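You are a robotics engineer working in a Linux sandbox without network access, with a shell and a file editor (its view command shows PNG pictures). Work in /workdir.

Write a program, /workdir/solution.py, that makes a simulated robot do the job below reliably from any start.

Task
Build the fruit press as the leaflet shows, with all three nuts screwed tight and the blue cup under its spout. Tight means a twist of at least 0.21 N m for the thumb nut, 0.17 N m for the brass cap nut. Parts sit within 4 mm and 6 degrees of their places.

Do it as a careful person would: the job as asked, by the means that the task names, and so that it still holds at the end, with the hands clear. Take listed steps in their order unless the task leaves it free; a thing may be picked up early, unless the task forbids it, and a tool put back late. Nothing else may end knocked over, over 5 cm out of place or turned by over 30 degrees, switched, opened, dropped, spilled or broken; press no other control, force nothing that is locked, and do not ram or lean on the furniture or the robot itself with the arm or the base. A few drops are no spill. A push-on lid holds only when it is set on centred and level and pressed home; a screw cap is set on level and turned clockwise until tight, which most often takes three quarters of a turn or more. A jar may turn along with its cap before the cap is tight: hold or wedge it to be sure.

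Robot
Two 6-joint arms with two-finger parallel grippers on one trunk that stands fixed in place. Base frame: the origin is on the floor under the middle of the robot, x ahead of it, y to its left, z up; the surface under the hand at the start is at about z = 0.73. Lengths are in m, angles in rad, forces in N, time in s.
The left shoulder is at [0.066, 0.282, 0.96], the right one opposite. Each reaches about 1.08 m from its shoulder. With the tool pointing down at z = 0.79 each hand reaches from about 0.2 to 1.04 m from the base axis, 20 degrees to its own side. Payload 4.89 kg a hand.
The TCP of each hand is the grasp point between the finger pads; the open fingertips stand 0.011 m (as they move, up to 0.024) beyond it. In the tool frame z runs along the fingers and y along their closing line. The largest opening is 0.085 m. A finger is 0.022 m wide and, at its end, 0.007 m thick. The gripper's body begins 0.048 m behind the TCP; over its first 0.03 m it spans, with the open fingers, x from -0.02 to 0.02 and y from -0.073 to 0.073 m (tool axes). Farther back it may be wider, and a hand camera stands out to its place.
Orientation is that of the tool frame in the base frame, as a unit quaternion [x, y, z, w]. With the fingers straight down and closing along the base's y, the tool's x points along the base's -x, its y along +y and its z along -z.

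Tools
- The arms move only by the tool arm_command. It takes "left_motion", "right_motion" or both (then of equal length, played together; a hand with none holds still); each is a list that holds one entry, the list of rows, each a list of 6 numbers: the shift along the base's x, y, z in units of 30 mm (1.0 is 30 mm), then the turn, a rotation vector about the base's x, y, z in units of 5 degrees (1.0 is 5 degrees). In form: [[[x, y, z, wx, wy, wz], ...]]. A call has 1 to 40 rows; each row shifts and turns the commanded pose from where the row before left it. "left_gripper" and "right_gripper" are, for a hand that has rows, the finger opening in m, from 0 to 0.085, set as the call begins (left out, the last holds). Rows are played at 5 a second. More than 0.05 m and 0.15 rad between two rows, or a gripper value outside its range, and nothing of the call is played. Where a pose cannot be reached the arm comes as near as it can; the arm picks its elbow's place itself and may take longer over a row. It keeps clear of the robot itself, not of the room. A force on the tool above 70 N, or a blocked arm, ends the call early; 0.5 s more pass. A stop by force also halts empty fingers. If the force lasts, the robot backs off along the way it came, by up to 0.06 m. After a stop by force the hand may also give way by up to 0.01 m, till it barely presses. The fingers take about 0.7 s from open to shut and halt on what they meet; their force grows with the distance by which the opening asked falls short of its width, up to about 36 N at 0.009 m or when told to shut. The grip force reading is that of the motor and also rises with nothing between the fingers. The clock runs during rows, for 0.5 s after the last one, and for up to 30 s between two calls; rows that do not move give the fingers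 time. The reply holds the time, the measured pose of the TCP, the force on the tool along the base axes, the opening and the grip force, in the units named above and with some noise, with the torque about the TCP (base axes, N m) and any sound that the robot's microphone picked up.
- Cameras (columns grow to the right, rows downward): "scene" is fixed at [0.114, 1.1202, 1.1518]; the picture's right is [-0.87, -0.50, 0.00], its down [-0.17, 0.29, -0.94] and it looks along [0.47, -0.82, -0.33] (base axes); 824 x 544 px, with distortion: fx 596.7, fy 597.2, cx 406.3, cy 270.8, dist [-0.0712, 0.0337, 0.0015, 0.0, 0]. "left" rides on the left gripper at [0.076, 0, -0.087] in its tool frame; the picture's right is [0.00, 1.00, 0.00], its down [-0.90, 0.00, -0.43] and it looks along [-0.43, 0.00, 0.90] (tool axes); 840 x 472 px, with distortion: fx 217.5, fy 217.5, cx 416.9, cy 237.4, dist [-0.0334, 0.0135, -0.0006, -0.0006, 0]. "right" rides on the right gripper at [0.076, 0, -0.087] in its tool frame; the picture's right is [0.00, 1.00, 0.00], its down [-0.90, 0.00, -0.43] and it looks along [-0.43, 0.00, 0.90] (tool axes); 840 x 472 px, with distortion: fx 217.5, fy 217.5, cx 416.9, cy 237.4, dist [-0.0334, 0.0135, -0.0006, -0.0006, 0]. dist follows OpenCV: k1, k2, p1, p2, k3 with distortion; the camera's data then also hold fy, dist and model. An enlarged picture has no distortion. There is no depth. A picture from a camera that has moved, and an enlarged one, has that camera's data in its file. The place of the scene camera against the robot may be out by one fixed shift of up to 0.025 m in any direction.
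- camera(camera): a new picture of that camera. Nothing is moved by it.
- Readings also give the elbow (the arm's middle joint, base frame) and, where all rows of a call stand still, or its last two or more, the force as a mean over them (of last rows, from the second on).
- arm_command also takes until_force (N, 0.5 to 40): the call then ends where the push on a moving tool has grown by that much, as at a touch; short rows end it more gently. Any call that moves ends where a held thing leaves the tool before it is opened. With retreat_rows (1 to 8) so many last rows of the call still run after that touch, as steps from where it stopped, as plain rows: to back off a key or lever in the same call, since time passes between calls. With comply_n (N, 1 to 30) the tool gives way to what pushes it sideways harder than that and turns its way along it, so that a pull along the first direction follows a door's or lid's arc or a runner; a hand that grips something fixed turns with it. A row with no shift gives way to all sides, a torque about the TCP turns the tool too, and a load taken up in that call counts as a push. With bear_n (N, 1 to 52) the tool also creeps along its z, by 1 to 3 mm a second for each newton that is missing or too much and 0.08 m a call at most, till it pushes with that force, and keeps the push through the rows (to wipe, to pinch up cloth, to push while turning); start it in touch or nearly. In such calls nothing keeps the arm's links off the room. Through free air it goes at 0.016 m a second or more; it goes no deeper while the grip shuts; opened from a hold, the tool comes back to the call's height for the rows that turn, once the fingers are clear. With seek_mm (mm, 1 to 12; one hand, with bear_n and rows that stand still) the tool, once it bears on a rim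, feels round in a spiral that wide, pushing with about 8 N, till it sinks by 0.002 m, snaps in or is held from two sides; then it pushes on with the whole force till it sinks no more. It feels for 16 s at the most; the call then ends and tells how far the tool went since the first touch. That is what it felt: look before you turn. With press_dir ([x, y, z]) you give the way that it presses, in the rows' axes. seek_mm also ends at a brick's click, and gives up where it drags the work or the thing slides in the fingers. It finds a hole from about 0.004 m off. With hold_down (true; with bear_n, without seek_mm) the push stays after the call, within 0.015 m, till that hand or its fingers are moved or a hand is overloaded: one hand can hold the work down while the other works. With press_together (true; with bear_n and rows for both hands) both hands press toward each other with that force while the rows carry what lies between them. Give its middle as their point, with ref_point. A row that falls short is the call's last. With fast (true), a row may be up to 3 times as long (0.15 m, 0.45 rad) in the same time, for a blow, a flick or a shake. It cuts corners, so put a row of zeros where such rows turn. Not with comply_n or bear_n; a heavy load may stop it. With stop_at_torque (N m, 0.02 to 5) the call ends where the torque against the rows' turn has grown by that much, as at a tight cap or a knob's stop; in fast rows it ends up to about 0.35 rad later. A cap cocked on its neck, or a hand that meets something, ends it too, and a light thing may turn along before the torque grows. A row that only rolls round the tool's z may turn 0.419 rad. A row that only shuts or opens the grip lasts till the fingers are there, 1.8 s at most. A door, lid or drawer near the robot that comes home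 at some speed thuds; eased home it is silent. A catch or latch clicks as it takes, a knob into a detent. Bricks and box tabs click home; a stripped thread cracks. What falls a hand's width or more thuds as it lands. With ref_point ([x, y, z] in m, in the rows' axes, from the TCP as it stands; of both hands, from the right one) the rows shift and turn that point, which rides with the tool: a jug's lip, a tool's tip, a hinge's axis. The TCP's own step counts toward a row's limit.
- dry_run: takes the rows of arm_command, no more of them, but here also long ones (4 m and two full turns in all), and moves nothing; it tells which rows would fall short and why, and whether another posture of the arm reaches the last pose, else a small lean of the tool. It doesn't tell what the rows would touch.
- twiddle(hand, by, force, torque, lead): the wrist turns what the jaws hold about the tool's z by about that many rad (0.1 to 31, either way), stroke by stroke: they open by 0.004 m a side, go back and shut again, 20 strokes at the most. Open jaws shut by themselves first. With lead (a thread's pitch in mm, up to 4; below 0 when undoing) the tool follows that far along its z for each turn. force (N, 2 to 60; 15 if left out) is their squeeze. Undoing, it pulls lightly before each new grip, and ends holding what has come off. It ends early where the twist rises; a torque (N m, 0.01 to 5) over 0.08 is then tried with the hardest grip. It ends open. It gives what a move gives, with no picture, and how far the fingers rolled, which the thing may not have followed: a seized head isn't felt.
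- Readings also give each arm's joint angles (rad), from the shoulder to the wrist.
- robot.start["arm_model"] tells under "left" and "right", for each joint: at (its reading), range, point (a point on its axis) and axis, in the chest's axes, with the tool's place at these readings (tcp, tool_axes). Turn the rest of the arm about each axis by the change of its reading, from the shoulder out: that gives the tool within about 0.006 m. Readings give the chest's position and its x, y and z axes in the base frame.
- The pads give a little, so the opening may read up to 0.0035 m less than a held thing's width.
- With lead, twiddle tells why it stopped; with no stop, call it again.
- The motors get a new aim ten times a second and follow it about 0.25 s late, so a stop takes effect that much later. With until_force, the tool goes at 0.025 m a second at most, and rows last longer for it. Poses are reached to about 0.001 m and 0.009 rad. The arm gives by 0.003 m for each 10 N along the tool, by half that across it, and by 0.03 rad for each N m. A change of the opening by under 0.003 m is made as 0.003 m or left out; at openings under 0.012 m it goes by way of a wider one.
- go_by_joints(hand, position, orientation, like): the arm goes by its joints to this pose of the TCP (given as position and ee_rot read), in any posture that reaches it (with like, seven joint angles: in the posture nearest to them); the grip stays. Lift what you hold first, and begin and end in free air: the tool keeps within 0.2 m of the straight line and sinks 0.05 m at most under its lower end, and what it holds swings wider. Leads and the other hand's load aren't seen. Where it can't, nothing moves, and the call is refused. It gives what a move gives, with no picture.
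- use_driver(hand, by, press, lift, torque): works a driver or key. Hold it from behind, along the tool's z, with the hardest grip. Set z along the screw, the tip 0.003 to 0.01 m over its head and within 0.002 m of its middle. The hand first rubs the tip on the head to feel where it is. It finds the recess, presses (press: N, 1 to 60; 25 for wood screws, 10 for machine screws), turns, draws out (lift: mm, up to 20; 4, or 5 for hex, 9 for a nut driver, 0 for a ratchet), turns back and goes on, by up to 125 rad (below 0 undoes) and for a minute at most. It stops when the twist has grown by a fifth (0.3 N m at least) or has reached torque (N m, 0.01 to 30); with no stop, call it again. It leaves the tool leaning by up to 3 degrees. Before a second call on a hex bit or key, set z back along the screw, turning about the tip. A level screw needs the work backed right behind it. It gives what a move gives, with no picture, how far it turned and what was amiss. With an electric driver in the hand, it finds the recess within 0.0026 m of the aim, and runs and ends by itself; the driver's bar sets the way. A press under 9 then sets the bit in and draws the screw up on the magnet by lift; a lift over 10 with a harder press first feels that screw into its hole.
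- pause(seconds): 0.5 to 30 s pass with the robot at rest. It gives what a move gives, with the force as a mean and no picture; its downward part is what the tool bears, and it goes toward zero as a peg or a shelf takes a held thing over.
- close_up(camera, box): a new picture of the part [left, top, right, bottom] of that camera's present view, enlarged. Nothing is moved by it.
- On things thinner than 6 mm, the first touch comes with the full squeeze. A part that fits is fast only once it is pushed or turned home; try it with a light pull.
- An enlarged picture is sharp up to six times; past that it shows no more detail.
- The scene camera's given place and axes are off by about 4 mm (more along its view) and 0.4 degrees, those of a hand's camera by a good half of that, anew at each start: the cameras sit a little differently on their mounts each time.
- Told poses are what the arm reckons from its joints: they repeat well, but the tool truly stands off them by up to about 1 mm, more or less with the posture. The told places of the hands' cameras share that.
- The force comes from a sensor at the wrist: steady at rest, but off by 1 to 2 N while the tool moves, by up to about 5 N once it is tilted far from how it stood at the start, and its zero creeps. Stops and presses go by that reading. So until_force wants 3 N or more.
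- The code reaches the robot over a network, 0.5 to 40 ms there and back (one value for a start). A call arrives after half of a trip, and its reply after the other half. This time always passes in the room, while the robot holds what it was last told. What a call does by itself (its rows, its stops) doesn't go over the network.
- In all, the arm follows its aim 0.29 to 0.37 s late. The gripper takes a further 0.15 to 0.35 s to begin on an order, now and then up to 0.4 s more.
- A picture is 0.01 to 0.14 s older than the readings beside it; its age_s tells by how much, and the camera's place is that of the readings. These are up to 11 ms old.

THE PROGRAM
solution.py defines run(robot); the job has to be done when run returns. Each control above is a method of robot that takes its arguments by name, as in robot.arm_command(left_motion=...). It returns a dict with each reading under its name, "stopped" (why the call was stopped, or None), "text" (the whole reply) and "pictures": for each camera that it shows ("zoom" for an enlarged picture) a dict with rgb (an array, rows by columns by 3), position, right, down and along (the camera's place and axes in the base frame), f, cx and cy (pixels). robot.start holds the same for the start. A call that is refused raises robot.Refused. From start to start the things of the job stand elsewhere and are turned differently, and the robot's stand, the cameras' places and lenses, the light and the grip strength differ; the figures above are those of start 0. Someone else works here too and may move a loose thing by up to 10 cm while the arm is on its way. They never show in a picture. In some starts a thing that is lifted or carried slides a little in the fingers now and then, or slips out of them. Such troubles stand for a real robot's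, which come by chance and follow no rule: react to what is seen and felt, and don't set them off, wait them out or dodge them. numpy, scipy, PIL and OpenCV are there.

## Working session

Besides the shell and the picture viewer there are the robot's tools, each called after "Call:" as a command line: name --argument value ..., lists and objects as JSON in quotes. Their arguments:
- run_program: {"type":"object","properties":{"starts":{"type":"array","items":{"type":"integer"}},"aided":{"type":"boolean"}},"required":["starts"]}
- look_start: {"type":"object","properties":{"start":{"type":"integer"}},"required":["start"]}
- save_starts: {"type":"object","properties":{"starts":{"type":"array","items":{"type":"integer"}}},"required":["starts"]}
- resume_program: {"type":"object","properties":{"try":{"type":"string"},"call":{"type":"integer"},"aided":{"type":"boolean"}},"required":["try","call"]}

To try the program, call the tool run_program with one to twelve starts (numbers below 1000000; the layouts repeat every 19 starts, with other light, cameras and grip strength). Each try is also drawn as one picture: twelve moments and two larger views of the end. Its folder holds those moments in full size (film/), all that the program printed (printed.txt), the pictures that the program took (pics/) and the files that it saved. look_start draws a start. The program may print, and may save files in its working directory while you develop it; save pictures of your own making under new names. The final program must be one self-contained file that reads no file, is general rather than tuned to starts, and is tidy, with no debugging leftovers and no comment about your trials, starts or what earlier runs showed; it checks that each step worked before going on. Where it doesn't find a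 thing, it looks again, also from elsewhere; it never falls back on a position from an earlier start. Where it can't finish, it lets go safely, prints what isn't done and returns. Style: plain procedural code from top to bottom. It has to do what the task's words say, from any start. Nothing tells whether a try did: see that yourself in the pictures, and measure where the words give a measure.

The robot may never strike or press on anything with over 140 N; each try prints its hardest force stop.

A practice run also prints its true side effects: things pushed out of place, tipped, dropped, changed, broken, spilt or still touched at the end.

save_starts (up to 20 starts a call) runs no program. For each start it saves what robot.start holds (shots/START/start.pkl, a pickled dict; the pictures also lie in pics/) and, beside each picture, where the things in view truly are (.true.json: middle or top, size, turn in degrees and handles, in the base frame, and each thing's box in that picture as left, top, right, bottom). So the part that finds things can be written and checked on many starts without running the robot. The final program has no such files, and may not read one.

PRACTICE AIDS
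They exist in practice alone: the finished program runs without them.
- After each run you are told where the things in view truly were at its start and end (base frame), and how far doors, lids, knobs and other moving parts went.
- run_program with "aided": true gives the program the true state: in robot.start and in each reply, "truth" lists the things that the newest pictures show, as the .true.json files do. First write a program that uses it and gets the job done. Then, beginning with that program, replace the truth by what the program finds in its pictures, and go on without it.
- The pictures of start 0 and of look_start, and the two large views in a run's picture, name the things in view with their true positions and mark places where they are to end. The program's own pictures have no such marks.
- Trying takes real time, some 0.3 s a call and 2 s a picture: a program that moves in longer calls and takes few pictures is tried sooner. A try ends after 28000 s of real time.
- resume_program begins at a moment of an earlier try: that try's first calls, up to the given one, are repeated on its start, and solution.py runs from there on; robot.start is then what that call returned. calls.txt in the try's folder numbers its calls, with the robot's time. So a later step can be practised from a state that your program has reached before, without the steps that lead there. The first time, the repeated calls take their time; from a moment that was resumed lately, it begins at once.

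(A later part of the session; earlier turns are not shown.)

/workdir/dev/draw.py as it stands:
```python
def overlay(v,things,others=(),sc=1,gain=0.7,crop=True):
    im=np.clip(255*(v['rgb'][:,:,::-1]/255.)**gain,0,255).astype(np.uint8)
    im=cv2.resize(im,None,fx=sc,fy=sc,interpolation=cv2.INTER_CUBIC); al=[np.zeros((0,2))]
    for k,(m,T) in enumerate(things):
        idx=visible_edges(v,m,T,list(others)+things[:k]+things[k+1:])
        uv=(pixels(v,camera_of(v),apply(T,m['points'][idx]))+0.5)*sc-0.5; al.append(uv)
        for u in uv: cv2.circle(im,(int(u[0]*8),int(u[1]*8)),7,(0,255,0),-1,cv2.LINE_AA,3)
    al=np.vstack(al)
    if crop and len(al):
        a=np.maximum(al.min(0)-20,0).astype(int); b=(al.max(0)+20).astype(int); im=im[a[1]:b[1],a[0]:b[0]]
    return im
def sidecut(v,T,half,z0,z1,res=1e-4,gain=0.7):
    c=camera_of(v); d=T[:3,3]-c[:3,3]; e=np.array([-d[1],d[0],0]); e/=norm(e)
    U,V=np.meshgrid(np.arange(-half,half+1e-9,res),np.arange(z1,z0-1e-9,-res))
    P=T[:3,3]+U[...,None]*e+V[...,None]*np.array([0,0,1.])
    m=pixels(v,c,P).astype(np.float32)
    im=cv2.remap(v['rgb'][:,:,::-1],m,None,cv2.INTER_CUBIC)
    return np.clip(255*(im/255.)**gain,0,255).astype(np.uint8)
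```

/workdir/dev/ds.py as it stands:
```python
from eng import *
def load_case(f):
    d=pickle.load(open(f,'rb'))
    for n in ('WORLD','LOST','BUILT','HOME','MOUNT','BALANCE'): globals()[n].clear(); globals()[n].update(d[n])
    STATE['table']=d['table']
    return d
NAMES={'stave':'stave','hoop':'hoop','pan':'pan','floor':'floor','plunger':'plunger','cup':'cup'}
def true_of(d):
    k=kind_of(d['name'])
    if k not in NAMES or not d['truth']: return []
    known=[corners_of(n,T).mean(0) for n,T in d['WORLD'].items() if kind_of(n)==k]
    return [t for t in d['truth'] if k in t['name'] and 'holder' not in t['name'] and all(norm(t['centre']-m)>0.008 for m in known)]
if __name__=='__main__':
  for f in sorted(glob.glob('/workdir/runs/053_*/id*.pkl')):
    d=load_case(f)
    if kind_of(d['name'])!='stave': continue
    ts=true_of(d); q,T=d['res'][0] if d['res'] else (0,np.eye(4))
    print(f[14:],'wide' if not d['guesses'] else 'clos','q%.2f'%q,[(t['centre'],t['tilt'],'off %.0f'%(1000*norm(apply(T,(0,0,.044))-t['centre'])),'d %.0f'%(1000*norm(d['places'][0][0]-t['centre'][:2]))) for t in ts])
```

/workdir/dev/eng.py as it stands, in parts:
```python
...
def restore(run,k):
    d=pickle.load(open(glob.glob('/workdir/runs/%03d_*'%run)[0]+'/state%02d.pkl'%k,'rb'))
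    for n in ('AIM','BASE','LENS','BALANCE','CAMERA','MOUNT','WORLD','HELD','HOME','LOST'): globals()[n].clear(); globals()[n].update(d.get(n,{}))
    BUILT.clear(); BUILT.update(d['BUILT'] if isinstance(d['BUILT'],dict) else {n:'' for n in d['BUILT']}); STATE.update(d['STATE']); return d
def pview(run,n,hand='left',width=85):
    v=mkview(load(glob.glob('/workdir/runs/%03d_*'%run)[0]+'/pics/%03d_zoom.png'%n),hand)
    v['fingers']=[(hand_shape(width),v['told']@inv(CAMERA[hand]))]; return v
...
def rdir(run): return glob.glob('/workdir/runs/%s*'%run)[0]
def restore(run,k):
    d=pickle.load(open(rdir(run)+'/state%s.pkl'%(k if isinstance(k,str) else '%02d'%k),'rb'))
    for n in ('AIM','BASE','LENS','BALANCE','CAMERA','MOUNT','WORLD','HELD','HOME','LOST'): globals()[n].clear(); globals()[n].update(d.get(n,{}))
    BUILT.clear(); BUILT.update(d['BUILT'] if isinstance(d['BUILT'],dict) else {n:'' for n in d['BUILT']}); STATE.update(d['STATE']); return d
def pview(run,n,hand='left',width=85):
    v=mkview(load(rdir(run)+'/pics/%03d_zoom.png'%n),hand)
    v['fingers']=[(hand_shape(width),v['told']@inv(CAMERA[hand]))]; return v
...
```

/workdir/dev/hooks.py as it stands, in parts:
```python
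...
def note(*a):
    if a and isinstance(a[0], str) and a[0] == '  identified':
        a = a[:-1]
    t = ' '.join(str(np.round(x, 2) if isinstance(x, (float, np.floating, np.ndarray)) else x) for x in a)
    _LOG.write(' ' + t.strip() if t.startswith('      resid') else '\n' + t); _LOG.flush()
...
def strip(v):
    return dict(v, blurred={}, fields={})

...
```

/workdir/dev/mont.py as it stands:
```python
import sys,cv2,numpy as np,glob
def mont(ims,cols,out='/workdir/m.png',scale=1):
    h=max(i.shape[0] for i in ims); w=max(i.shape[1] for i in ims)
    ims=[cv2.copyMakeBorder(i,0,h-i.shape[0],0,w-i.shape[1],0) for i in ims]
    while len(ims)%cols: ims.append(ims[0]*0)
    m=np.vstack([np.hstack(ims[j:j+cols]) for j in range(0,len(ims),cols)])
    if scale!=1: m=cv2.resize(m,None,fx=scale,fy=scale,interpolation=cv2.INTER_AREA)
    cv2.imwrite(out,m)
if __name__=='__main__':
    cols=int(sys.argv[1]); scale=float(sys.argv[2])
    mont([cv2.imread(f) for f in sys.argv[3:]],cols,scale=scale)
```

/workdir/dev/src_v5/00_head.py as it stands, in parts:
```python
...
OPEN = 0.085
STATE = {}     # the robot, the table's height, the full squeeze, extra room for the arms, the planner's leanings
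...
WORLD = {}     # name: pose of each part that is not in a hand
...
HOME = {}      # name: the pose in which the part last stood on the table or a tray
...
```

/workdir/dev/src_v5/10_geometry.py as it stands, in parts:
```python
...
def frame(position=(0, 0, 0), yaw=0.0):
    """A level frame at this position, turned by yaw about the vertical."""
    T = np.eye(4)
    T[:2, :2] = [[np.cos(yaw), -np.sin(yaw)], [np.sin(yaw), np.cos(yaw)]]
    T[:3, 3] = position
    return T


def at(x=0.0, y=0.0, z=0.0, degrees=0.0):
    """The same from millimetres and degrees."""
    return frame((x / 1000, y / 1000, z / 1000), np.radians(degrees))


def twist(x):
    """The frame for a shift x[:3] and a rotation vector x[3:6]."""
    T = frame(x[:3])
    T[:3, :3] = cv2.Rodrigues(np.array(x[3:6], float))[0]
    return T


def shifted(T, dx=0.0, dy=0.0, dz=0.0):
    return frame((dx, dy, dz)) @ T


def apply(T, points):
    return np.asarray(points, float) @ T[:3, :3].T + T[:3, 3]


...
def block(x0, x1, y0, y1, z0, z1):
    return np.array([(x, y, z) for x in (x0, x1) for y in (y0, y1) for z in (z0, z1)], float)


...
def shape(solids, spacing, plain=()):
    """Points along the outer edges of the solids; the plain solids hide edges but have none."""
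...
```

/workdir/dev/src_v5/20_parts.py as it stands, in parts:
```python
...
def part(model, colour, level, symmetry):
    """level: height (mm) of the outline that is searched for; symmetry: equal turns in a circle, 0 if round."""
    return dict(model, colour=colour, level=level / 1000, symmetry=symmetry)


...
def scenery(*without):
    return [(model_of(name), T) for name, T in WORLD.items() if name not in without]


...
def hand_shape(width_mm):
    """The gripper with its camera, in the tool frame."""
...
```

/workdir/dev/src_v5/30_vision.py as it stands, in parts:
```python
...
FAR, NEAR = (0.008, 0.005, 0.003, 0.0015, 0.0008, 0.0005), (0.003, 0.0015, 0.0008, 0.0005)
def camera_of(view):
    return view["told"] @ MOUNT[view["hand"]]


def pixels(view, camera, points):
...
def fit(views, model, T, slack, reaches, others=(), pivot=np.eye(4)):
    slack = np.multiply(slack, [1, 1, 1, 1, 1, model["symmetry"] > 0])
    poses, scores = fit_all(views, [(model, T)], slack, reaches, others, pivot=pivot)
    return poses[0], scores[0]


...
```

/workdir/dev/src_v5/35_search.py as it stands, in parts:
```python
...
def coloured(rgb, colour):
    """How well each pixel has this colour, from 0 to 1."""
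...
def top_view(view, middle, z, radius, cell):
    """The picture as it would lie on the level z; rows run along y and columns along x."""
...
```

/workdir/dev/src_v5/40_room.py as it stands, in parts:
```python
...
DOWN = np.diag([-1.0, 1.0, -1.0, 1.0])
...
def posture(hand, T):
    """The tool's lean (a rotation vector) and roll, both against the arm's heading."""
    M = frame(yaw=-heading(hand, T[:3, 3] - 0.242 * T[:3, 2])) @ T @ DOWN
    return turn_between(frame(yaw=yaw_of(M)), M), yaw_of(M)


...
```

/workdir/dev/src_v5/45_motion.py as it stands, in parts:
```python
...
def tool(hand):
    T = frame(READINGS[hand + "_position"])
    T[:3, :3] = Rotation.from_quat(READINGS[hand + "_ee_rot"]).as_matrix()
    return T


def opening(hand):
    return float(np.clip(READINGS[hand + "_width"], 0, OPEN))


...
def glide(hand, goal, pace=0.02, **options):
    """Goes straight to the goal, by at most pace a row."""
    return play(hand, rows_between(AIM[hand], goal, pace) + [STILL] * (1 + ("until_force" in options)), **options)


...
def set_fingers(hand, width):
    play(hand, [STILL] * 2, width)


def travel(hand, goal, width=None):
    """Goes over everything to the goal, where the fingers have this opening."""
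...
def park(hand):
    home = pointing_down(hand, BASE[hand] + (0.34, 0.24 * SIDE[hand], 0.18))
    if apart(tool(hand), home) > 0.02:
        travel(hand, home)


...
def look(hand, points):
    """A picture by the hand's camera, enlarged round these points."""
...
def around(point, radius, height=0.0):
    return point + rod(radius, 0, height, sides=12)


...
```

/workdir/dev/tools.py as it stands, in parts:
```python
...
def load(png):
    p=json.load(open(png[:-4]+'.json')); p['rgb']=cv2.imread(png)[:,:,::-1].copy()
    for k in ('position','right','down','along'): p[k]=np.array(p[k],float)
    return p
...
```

```bash
cd /workdir && cat > dev/p_fing.py <<'E'
def _shots(tag):
    for cam in ('right',):
        v = look(cam, around(tool('left')[:3, 3] - (0, 0, 0.03), 0.05, 0.11))
        _pk.dump((strip(v), tool('left'), opening('left')), open('fing_%s.pkl' % tag, 'wb'))
        v = look(cam, around(tool('left')[:3, 3] - (0, 0, 0.03), 0.02, 0.05))
        _pk.dump((strip(v), tool('left'), opening('left')), open('fingz_%s.pkl' % tag, 'wb'))
park('left')
P = np.array([0.40, 0.02, 1.10])
R = frame((0.40, -0.10, 1.13)) @ twist((0, 0, 0, 1.2, 0, 0)) @ frame(yaw=-np.pi / 2) @ DOWN
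note('right', R.round(2), posture('right', R))
travel('right', shifted(R, dy=-0.1), OPEN)
glide('right', shifted(R, dy=-0.02), 0.03)
travel('left', frame(P + (0, 0.12, 0), 0) @ DOWN, 0.028)
glide('left', frame(P + (0, 0.03, 0), 0) @ DOWN)
_shots('a')
glide('left', frame(P + (0, 0.03, 0), -np.pi / 2) @ DOWN)
_shots('b')
set_fingers('left', 0)
_shots('c')
E
echo '{"first":9,"last":-1,"from":"053_start82","state":"S420","post":"p_fing.py"}' > dev/cfg.json
```

```text
(no output)
```

Call:
resume_program --try "053_start82" --call 420 --aided true

```text
start 82: the program ran to its end; ended at 1278 s after 13 calls; force stops 0; side effects: none; picture: runs/055_start82/film.png
truly, at the start (base frame, m): fruit press stand middle [0.615, 0.201, 0.846], turned -90.0 degrees; tasting cup middle [0.447, 0.489, 0.762], turned 84.0 degrees; juice pan middle [0.662, 0.583, 0.746], turned -90.0 degrees; basket floor middle [0.492, 0.603, 0.745], turned -90.0 degrees; wooden stave middle [0.471, -0.031, 0.779], turned -93.0 degrees; wooden stave middle [0.468, -0.087, 0.779], turned -93.0 degrees; wooden stave middle [0.465, -0.143, 0.779], turned -93.0 degrees; wooden stave middle [0.462, -0.199, 0.779], turned -93.0 degrees; wooden stave middle [0.459, -0.255, 0.779], turned -93.0 degrees; wooden stave middle [0.541, -0.035, 0.779], turned -93.0 degrees; wooden stave middle [0.538, -0.091, 0.779], turned -93.0 degrees; wooden stave middle [0.535, -0.147, 0.779], turned -93.0 degrees; wooden stave middle [0.532, -0.203, 0.779], turned -93.0 degrees; wooden stave middle [0.529, -0.259, 0.779], turned -93.0 degrees; basket hoop middle [0.565, 0.427, 0.745], turned -90.0 degrees; press plunger middle [0.707, 0.42, 0.78], turned -90.0 degrees
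truly, at the end (base frame, m): fruit press stand middle [0.615, 0.201, 0.846], turned -90.0 degrees; tasting cup middle [0.49, 0.2, 0.757], turned 54.0 degrees; juice pan middle [0.594, 0.201, 0.811], turned -90.0 degrees; basket floor middle [0.615, 0.2, 0.814], turned 162.0 degrees; wooden stave middle [0.664, 0.2, 0.853], turned -90.0 degrees; wooden stave middle [0.654, 0.171, 0.853], turned 54.0 degrees; wooden stave middle [0.509, -0.085, 0.739], turned -35.0 degrees; wooden stave middle [0.63, 0.247, 0.853], turned -18.0 degrees; wooden stave middle [0.546, 0.052, 0.771], turned 174.0 degrees; wooden stave middle [0.654, 0.23, 0.853], turned -55.0 degrees; wooden stave middle [0.65, -0.012, 0.749], turned 87.0 degrees; wooden stave middle [0.63, 0.153, 0.853], turned -162.0 degrees; wooden stave middle [0.599, 0.247, 0.853], turned 18.0 degrees; basket hoop middle [0.565, 0.427, 0.745], turned -90.0 degrees; press plunger middle [0.707, 0.42, 0.78], turned -90.0 degrees; press beam middle [0.73, -0.158, 0.784], turned -93.0 degrees
```

```bash
cd /workdir/dev && tail -3 ../runs/055_start82/log.txt | cut -c1-200; cat > t_fing.py <<'E'
from eng import *
from mont import mont
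restore('053_start82','S420')
ims=[]
for tag in ('fing_a','fing_b','fing_c','fingz_a','fingz_b','fingz_c'):
    v,T,w=pickle.load(open('/workdir/runs/055_start82/%s.pkl'%tag,'rb'))
    im=np.clip(255*(v['rgb'][:,:,::-1]/255.)**0.6,0,255).astype(np.uint8).copy()
    for S in hand_shape(round(w*1000))['solids']:
        uv=pixels(v,camera_of(v),apply(T,S)); cv2.polylines(im,[cv2.convexHull((uv*8).astype(np.int32))],True,(0,255,0),1,cv2.LINE_AA,3)
    ims.append(im[:,110:730])
mont(ims,3)
E
python t_fing.py
```

```text
    #425 1273s arm l n=6  [0.4005, 0.0501, 1.0997] F [0.1, -0.6, -0.3] w 0.028 0.1 
    #428 1276s arm l n=12  [0.4005, 0.0503, 1.0998] F [0.1, -0.4, -0.5] w 0.028 0.1 
    #431 1278s arm l n=2 {'left_gripper': 0.0} [0.4005, 0.0503, 1.0998] F [0.1, -0.4, -0.4] w 0.0 25.1 
```

View /workdir/m.png

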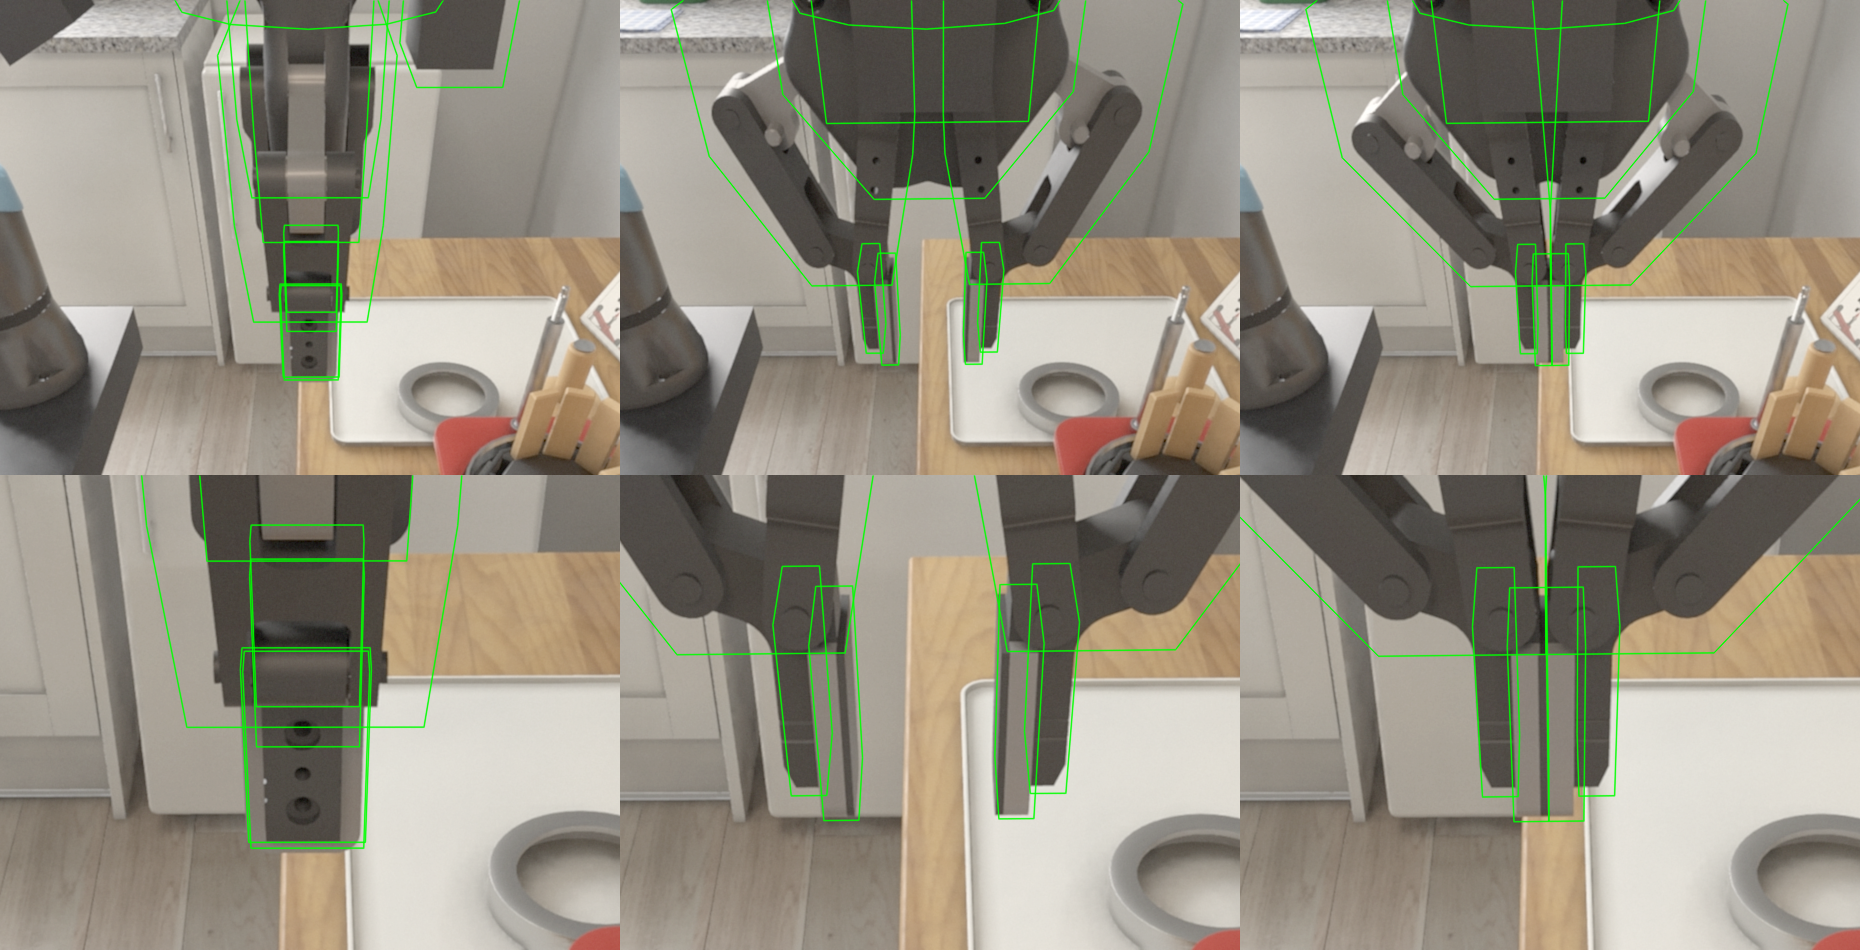

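```bash
cd /workdir/dev && head -42 ../runs/053_start82/calls.txt | awk '{print $1,$4}' | tr '\n' ' '; ls ../runs/053_start82/pics | head -40 | grep png | tr '\n' ' '; cat t_surv.py | head -30; ls -d ../runs/04[34]_* | tr '\n' ' '
```

```text
1 arm_command 2 arm_command 3 arm_command 4 arm_command 5 arm_command 6 arm_command 7 arm_command 8 close_up 9 close_up 10 arm_command 11 close_up 12 close_up 13 arm_command 14 close_up 15 close_up 16 arm_command 17 close_up 18 close_up 19 arm_command 20 close_up 21 close_up 22 arm_command 23 arm_command 24 close_up 25 arm_command 26 close_up 27 arm_command 28 arm_command 29 close_up 30 arm_command 31 arm_command 32 close_up 33 close_up 34 arm_command 35 close_up 36 close_up 37 arm_command 38 close_up 39 close_up 40 arm_command 41 close_up 42 close_up 000_left.png 000_right.png 000_scene.png 011_zoom.png 012_zoom.png 015_zoom.png 016_zoom.png 018_zoom.png 019_zoom.png 022_zoom.png 023_zoom.png 026_zoom.png 027_zoom.png 030_zoom.png 033_zoom.png 037_zoom.png 041_zoom.png 042_zoom.png 045_zoom.png 046_zoom.png from eng import *
import time
for i in (0,1,13):
    D=pickle.load(open(f'/workdir/runs/009_start{i}/D.pkl','rb')); MOUNT['left']=np.eye(4)
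    c=D['S'][:2,3]
    for v,spot,kinds in ((D['left'][0],c+(0,.3),dict(cup=2,pan=3,floor=2,hoop=3,plunger=2)),(D['right'][0],c+(0,-.3),{'crossbar':2,'handwheel':3,'thumb nut':5,'cap nut':3,'stave':13})):
        for k,n in kinds.items():
            t0=time.time(); o=[]
            for T,s in search(v,PARTS[k],spot,0.24,0.735,n):
                T2,s2=fit([v],PARTS[k],T,[.004,.004,.003,0,0,.1],(0.004,0.002,0.001))
                o.append('%.2f/%.2f'%(s,s2))
            print(i,k,' '.join(o),round(time.time()-t0,1))
    v=D['right'][0]
    if i==13:
        rgb,x,y,seen=top_view(v,c+(0.08,-0.3),0.752,0.14,0.0005)
        mont([rgb[:,:,::-1].astype(np.uint8)]+[np.repeat((coloured(rgb,k)*255).astype(np.uint8)[...,None],3,2) for k in ('brass','red','dark')],4,scale=0.7)
../runs/043_start0 ../runs/043_start13 ../runs/043_start20 ../runs/043_start22 ../runs/043_start30 ../runs/043_start4 ../runs/044_start57 ../runs/044_start59 ../runs/044_start60 ../runs/044_start62 ../runs/044_start63 ../runs/044_start65 ../runs/044_start66 ../runs/044_start68 ../runs/044_start69 ../runs/044_start71 ../runs/044_start73 ../runs/044_start77 
```

```bash
cd /workdir/dev && cat > t_tray.py <<'E'
from eng import *
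from mont import mont
def seen_views(run):
    restore(run,'C')
    files=sorted(int(f.split('/')[-1][:3]) for f in glob.glob(rdir(run)+'/pics/*_zoom.png'))
    vs=[pview(run,n,h) for n,h in zip(files[10:13],('left','left','right'))]
    return vs
if __name__=='__main__':
    ims=[]
    for run in sys.argv[1:]:
        vs=seen_views(run)
        for v,name in ((vs[1],'pan'),(vs[2],'holder 2')):
            rgb,x,y,seen=top_view(v,HOME[name][:2,3],STATE['table']+0.008,0.42,0.002)
            g=(coloured(rgb,'grey')>0.5)&seen
            im=np.clip(rgb*seen[...,None],0,255).astype(np.uint8)[:,:,::-1].copy(); im[g]=(im[g]*0.6+(0,80,0)).astype(np.uint8)
            ims.append(im)
    mont(ims,6,scale=0.75)
E
python t_tray.py 044_start57 044_start59 044_start60 044_start62 044_start65 044_start66 044_start68 044_start71 044_start73
```

```text
(no output)
```

View /workdir/m.png

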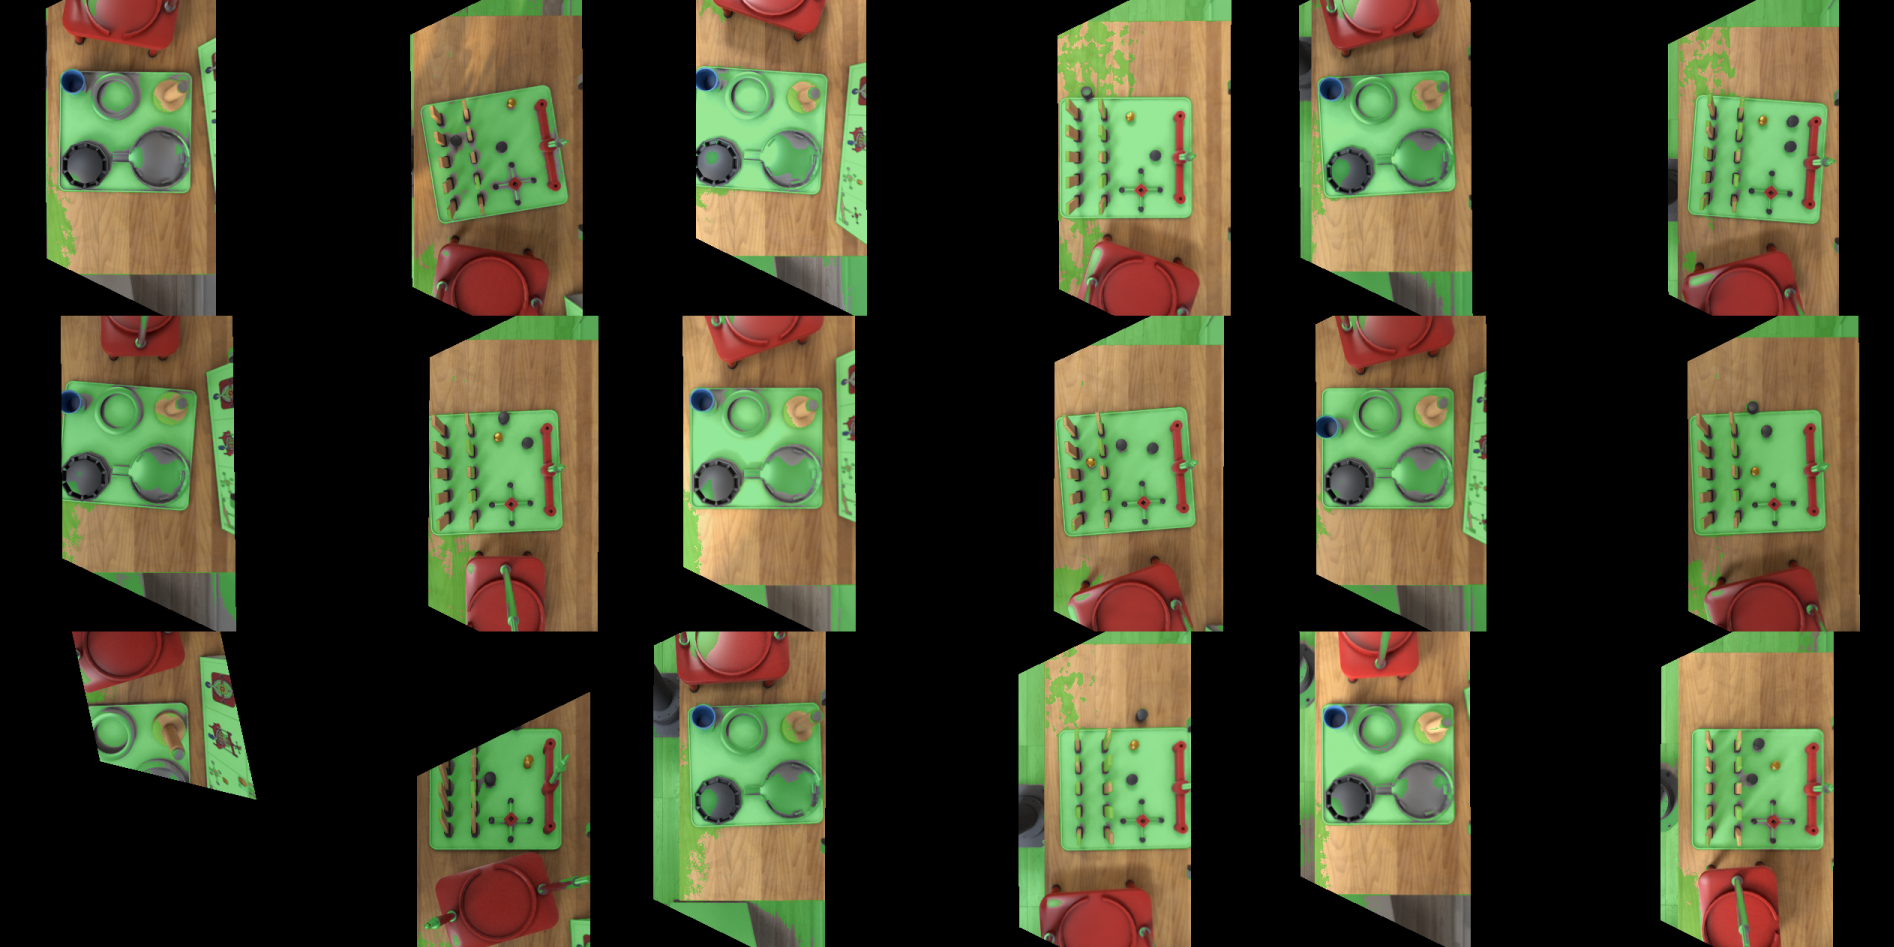

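```bash
cd /workdir/dev && cat > t_tray2.py <<'E'
from ds import *
from mont import mont
ims=[]
for f,k in (('053_start91/id0278',2),('053_start91/id0278',1),('053_start82/id0327',2),('053_start89/id0219',2)):
    d=load_case('/workdir/runs/'+f+'.pkl'); v=d['views'][k]
    ims.append(overlay(v,[],crop=False))
restore('044_start57','C'); 
from t_tray import seen_views
vs=seen_views('044_start57')
for v in vs[1:]:
    uv=pixels(v,camera_of(v),apply(WORLD['stand'],(0,0,.03))).astype(int)
    ims.append(overlay(v,[],crop=False))
mont(ims,2,scale=1)
E
python t_tray2.py
```

```text
(no output)
```

View /workdir/m.png

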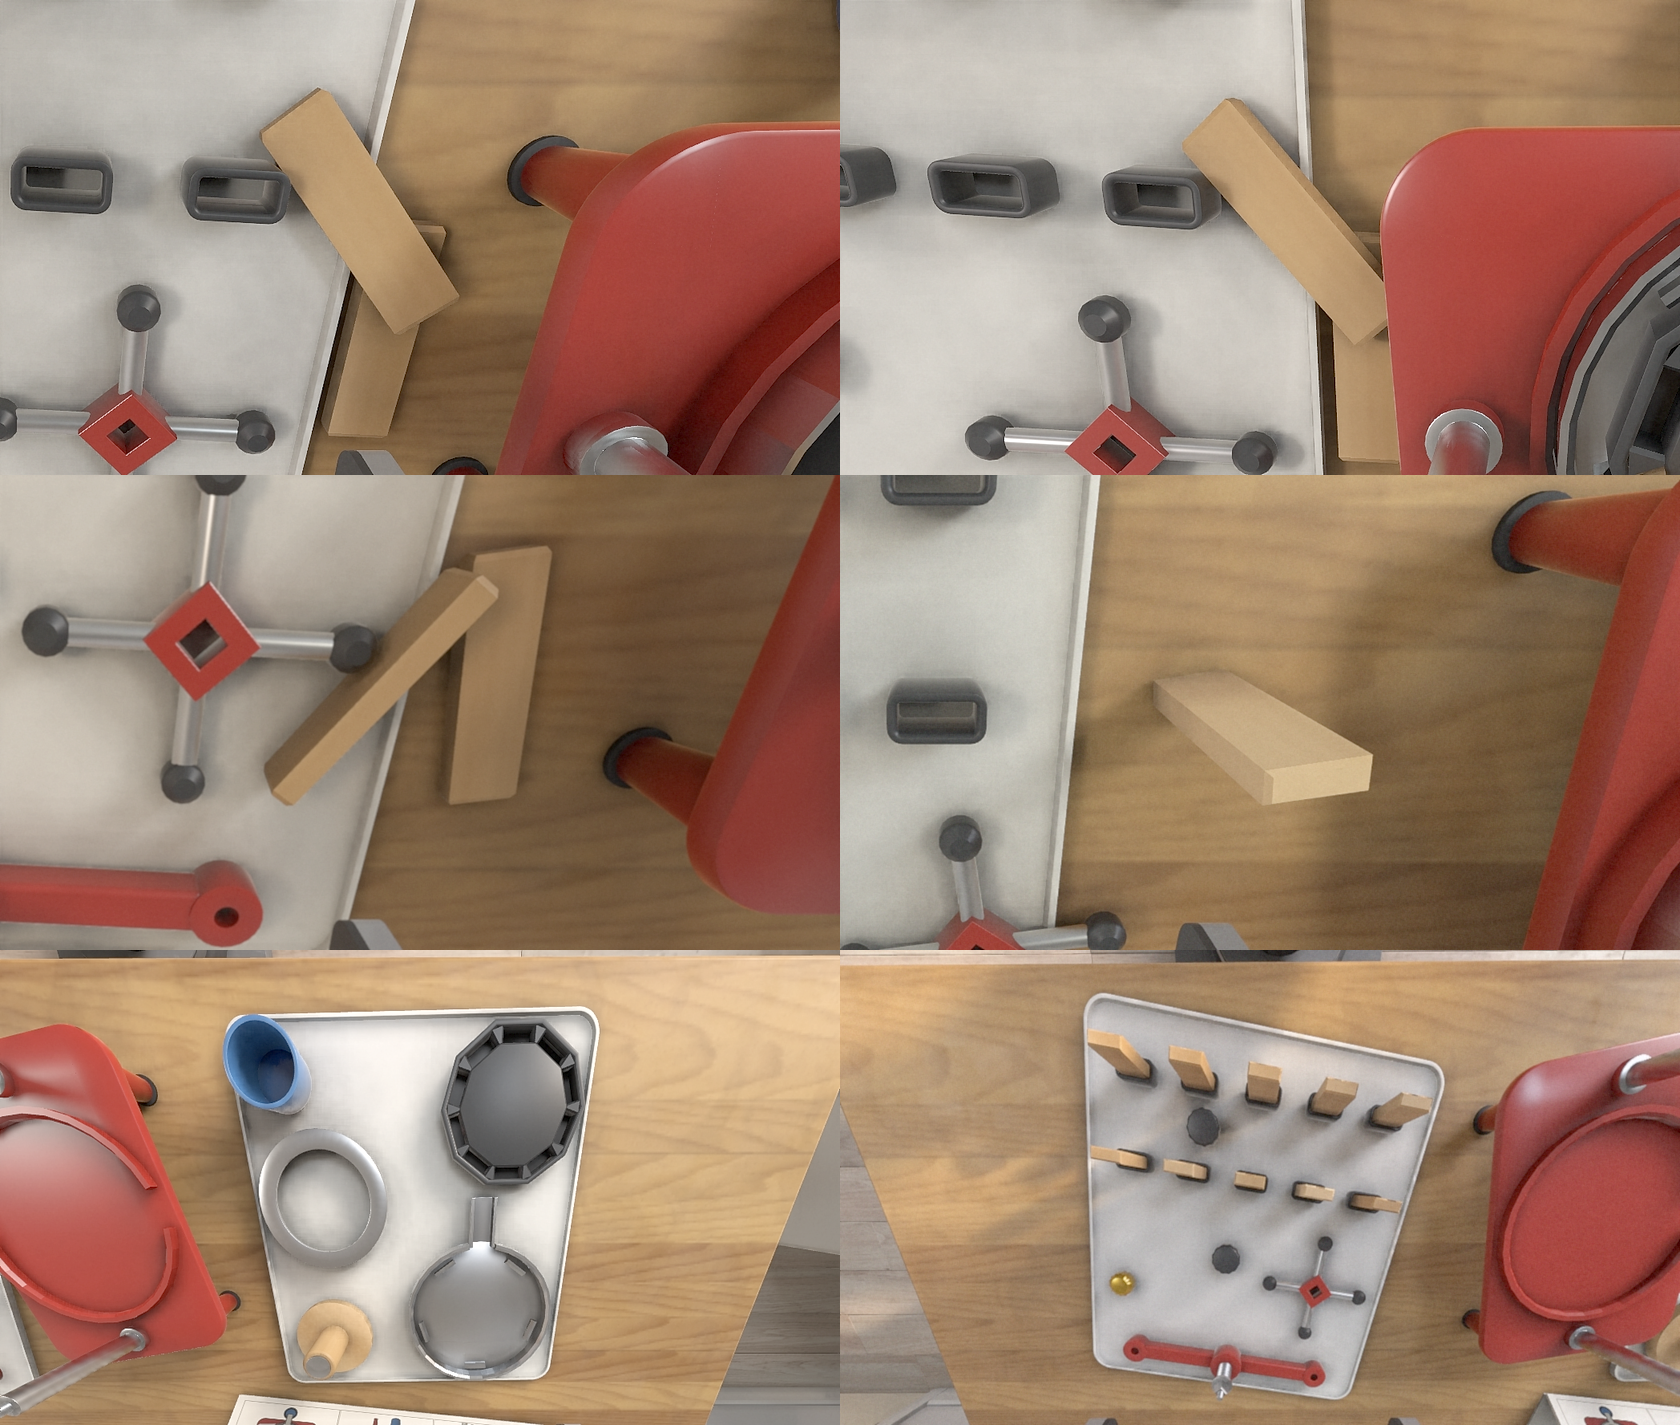

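```bash
cd /workdir/dev && cat > t_tray3.py <<'E'
from ds import *
from mont import mont
def back(v,uv,z):
    c=camera_of(v); r=c[:3,:3]@np.array([(uv[0]-v['cx'])/v['f'],(uv[1]-v['cy'])/v['f'],1]); return c[:3,3]+r*(z-c[2,3])/r[2]
for f,k,uvs in (('053_start91/id0278',2,[(541,171),(507,171),(541,136)]),('053_start82/id0327',2,[(640,283),(603,283)]),('053_start89/id0219',2,[(1535-840,57),(1492-840,62)])):
    d=load_case('/workdir/runs/'+f+'.pkl'); v=d['views'][k]
    print([ (apply(inv(WORLD['stand']),back(v,uv,STATE['table']+0.002))*1000).round(1) for uv in uvs])
def tray_shape(a,b,h,t,r=15):
    pts=[(sx*(a-r)+r*np.cos(w),sy*(b-r)+r*np.sin(w),np.cos(w),np.sin(w)) for q,(sx,sy) in enumerate(((1,1),(-1,1),(-1,-1),(1,-1))) for w in np.radians(90*q+np.array([0,45,90]))]
    secs=[[(x-d*c,y-d*s,z) for d in (0,t) for z in (0,h)] for x,y,c,s in pts]
    return part(shape([np.array(p+q) for p,q in zip(secs,secs[1:]+secs[:1])],6,[block(-a+4,a-4,-b+4,b-4,0,5)]),'grey',h,2)
V=[]
for f in ('0192','0249','0255','0301','0327','0347','0353'):
    d=load_case('/workdir/runs/053_start82/id%s.pkl'%f); V+=d['views']
rack=WORLD['holder 2']@at(y=35)
print(rack.round(3), WORLD['crossbar'][:3,3])
sgn=np.sign(apply(inv(rack),WORLD['crossbar'][:3,3])[1])
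T=rack@at(0,sgn*105,-5); oth=scenery()
best=None; p=[160,175,10,3]
T,q=fit(V,tray_shape(*p),T,(.01,.01,0,0,0,.05),(0.015,)+FAR,oth); print(q)
for rnd in range(2):
  for i,ds in ((0,(-4,-2,-1,0,1,2,4)),(1,(-4,-2,-1,0,1,2,4)),(2,(-2,-1,0,1,2)),(3,(-1,0,1))):
    res=[]
    for dd in ds:
        pp=list(p); pp[i]+=dd/(1+rnd); T2,q=fit(V,tray_shape(*pp),T,(.003,.003,0,0,0,.01),NEAR,oth); res.append((q,pp,T2))
    q,p,T=max(res,key=lambda r:r[0]); print(p,[round(r[0],2) for r in res],(inv(rack)@T)[:3,3].round(4),flush=True)
mont([overlay(v,[(tray_shape(*p),T)],oth,crop=False) for v in (V[3],V[14],V[18],V[15])],2)
E
python t_tray3.py
```

```text
[array([101.5, -66.2,   2. ]), array([113.3, -66.4,   2. ]), array([104.8, -77.9,   2. ])]
[array([100.4,  65. ,   2. ]), array([114.1,  64.9,   2. ])]
[array([99.9, 65.2,  2. ]), array([100.6,  78.2,   2. ])]
[[ 0.058 -0.998  0.     0.5  ]
 [ 0.998  0.058  0.    -0.145]
 [ 0.     0.     1.     0.734]
 [ 0.     0.     0.     1.   ]] [ 0.72854722 -0.15857932  0.73438706]
0.5260292956973054
[160.0, 175, 10, 3] [np.float64(0.36), np.float64(0.45), np.float64(0.5), np.float64(0.53), np.float64(0.47), np.float64(0.46), np.float64(0.38)] [ 0.0003 -0.0905 -0.005 ]
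[160.0, 176.0, 10, 3] [np.float64(0.44), np.float64(0.48), np.float64(0.51), np.float64(0.53), np.float64(0.53), np.float64(0.51), np.float64(0.44)] [ 0.0003 -0.0911 -0.005 ]
[160.0, 176.0, 9.0, 3] [np.float64(0.57), np.float64(0.6), np.float64(0.53), np.float64(0.48), np.float64(0.46)] [ 0.0003 -0.0911 -0.005 ]
[160.0, 176.0, 9.0, 3.0] [np.float64(0.53), np.float64(0.6), np.float64(0.56)] [ 0.0003 -0.0911 -0.005 ]
[160.0, 176.0, 9.0, 3.0] [np.float64(0.49), np.float64(0.49), np.float64(0.55), np.float64(0.6), np.float64(0.55), np.float64(0.53), np.float64(0.52)] [ 0.0003 -0.0911 -0.005 ]
[160.0, 176.0, 9.0, 3.0] [np.float64(0.55), np.float64(0.57), np.float64(0.59), np.float64(0.6), np.float64(0.58), np.float64(0.58), np.float64(0.55)] [ 0.0003 -0.0911 -0.005 ]
[160.0, 176.0, 8.5, 3.0] [np.float64(0.57), np.float64(0.6), np.float64(0.6), np.float64(0.56), np.float64(0.53)] [ 0.0003 -0.0911 -0.005 ]
[160.0, 176.0, 8.5, 3.0] [np.float64(0.57), np.float64(0.6), np.float64(0.59)] [ 0.0003 -0.0911 -0.005 ]
```

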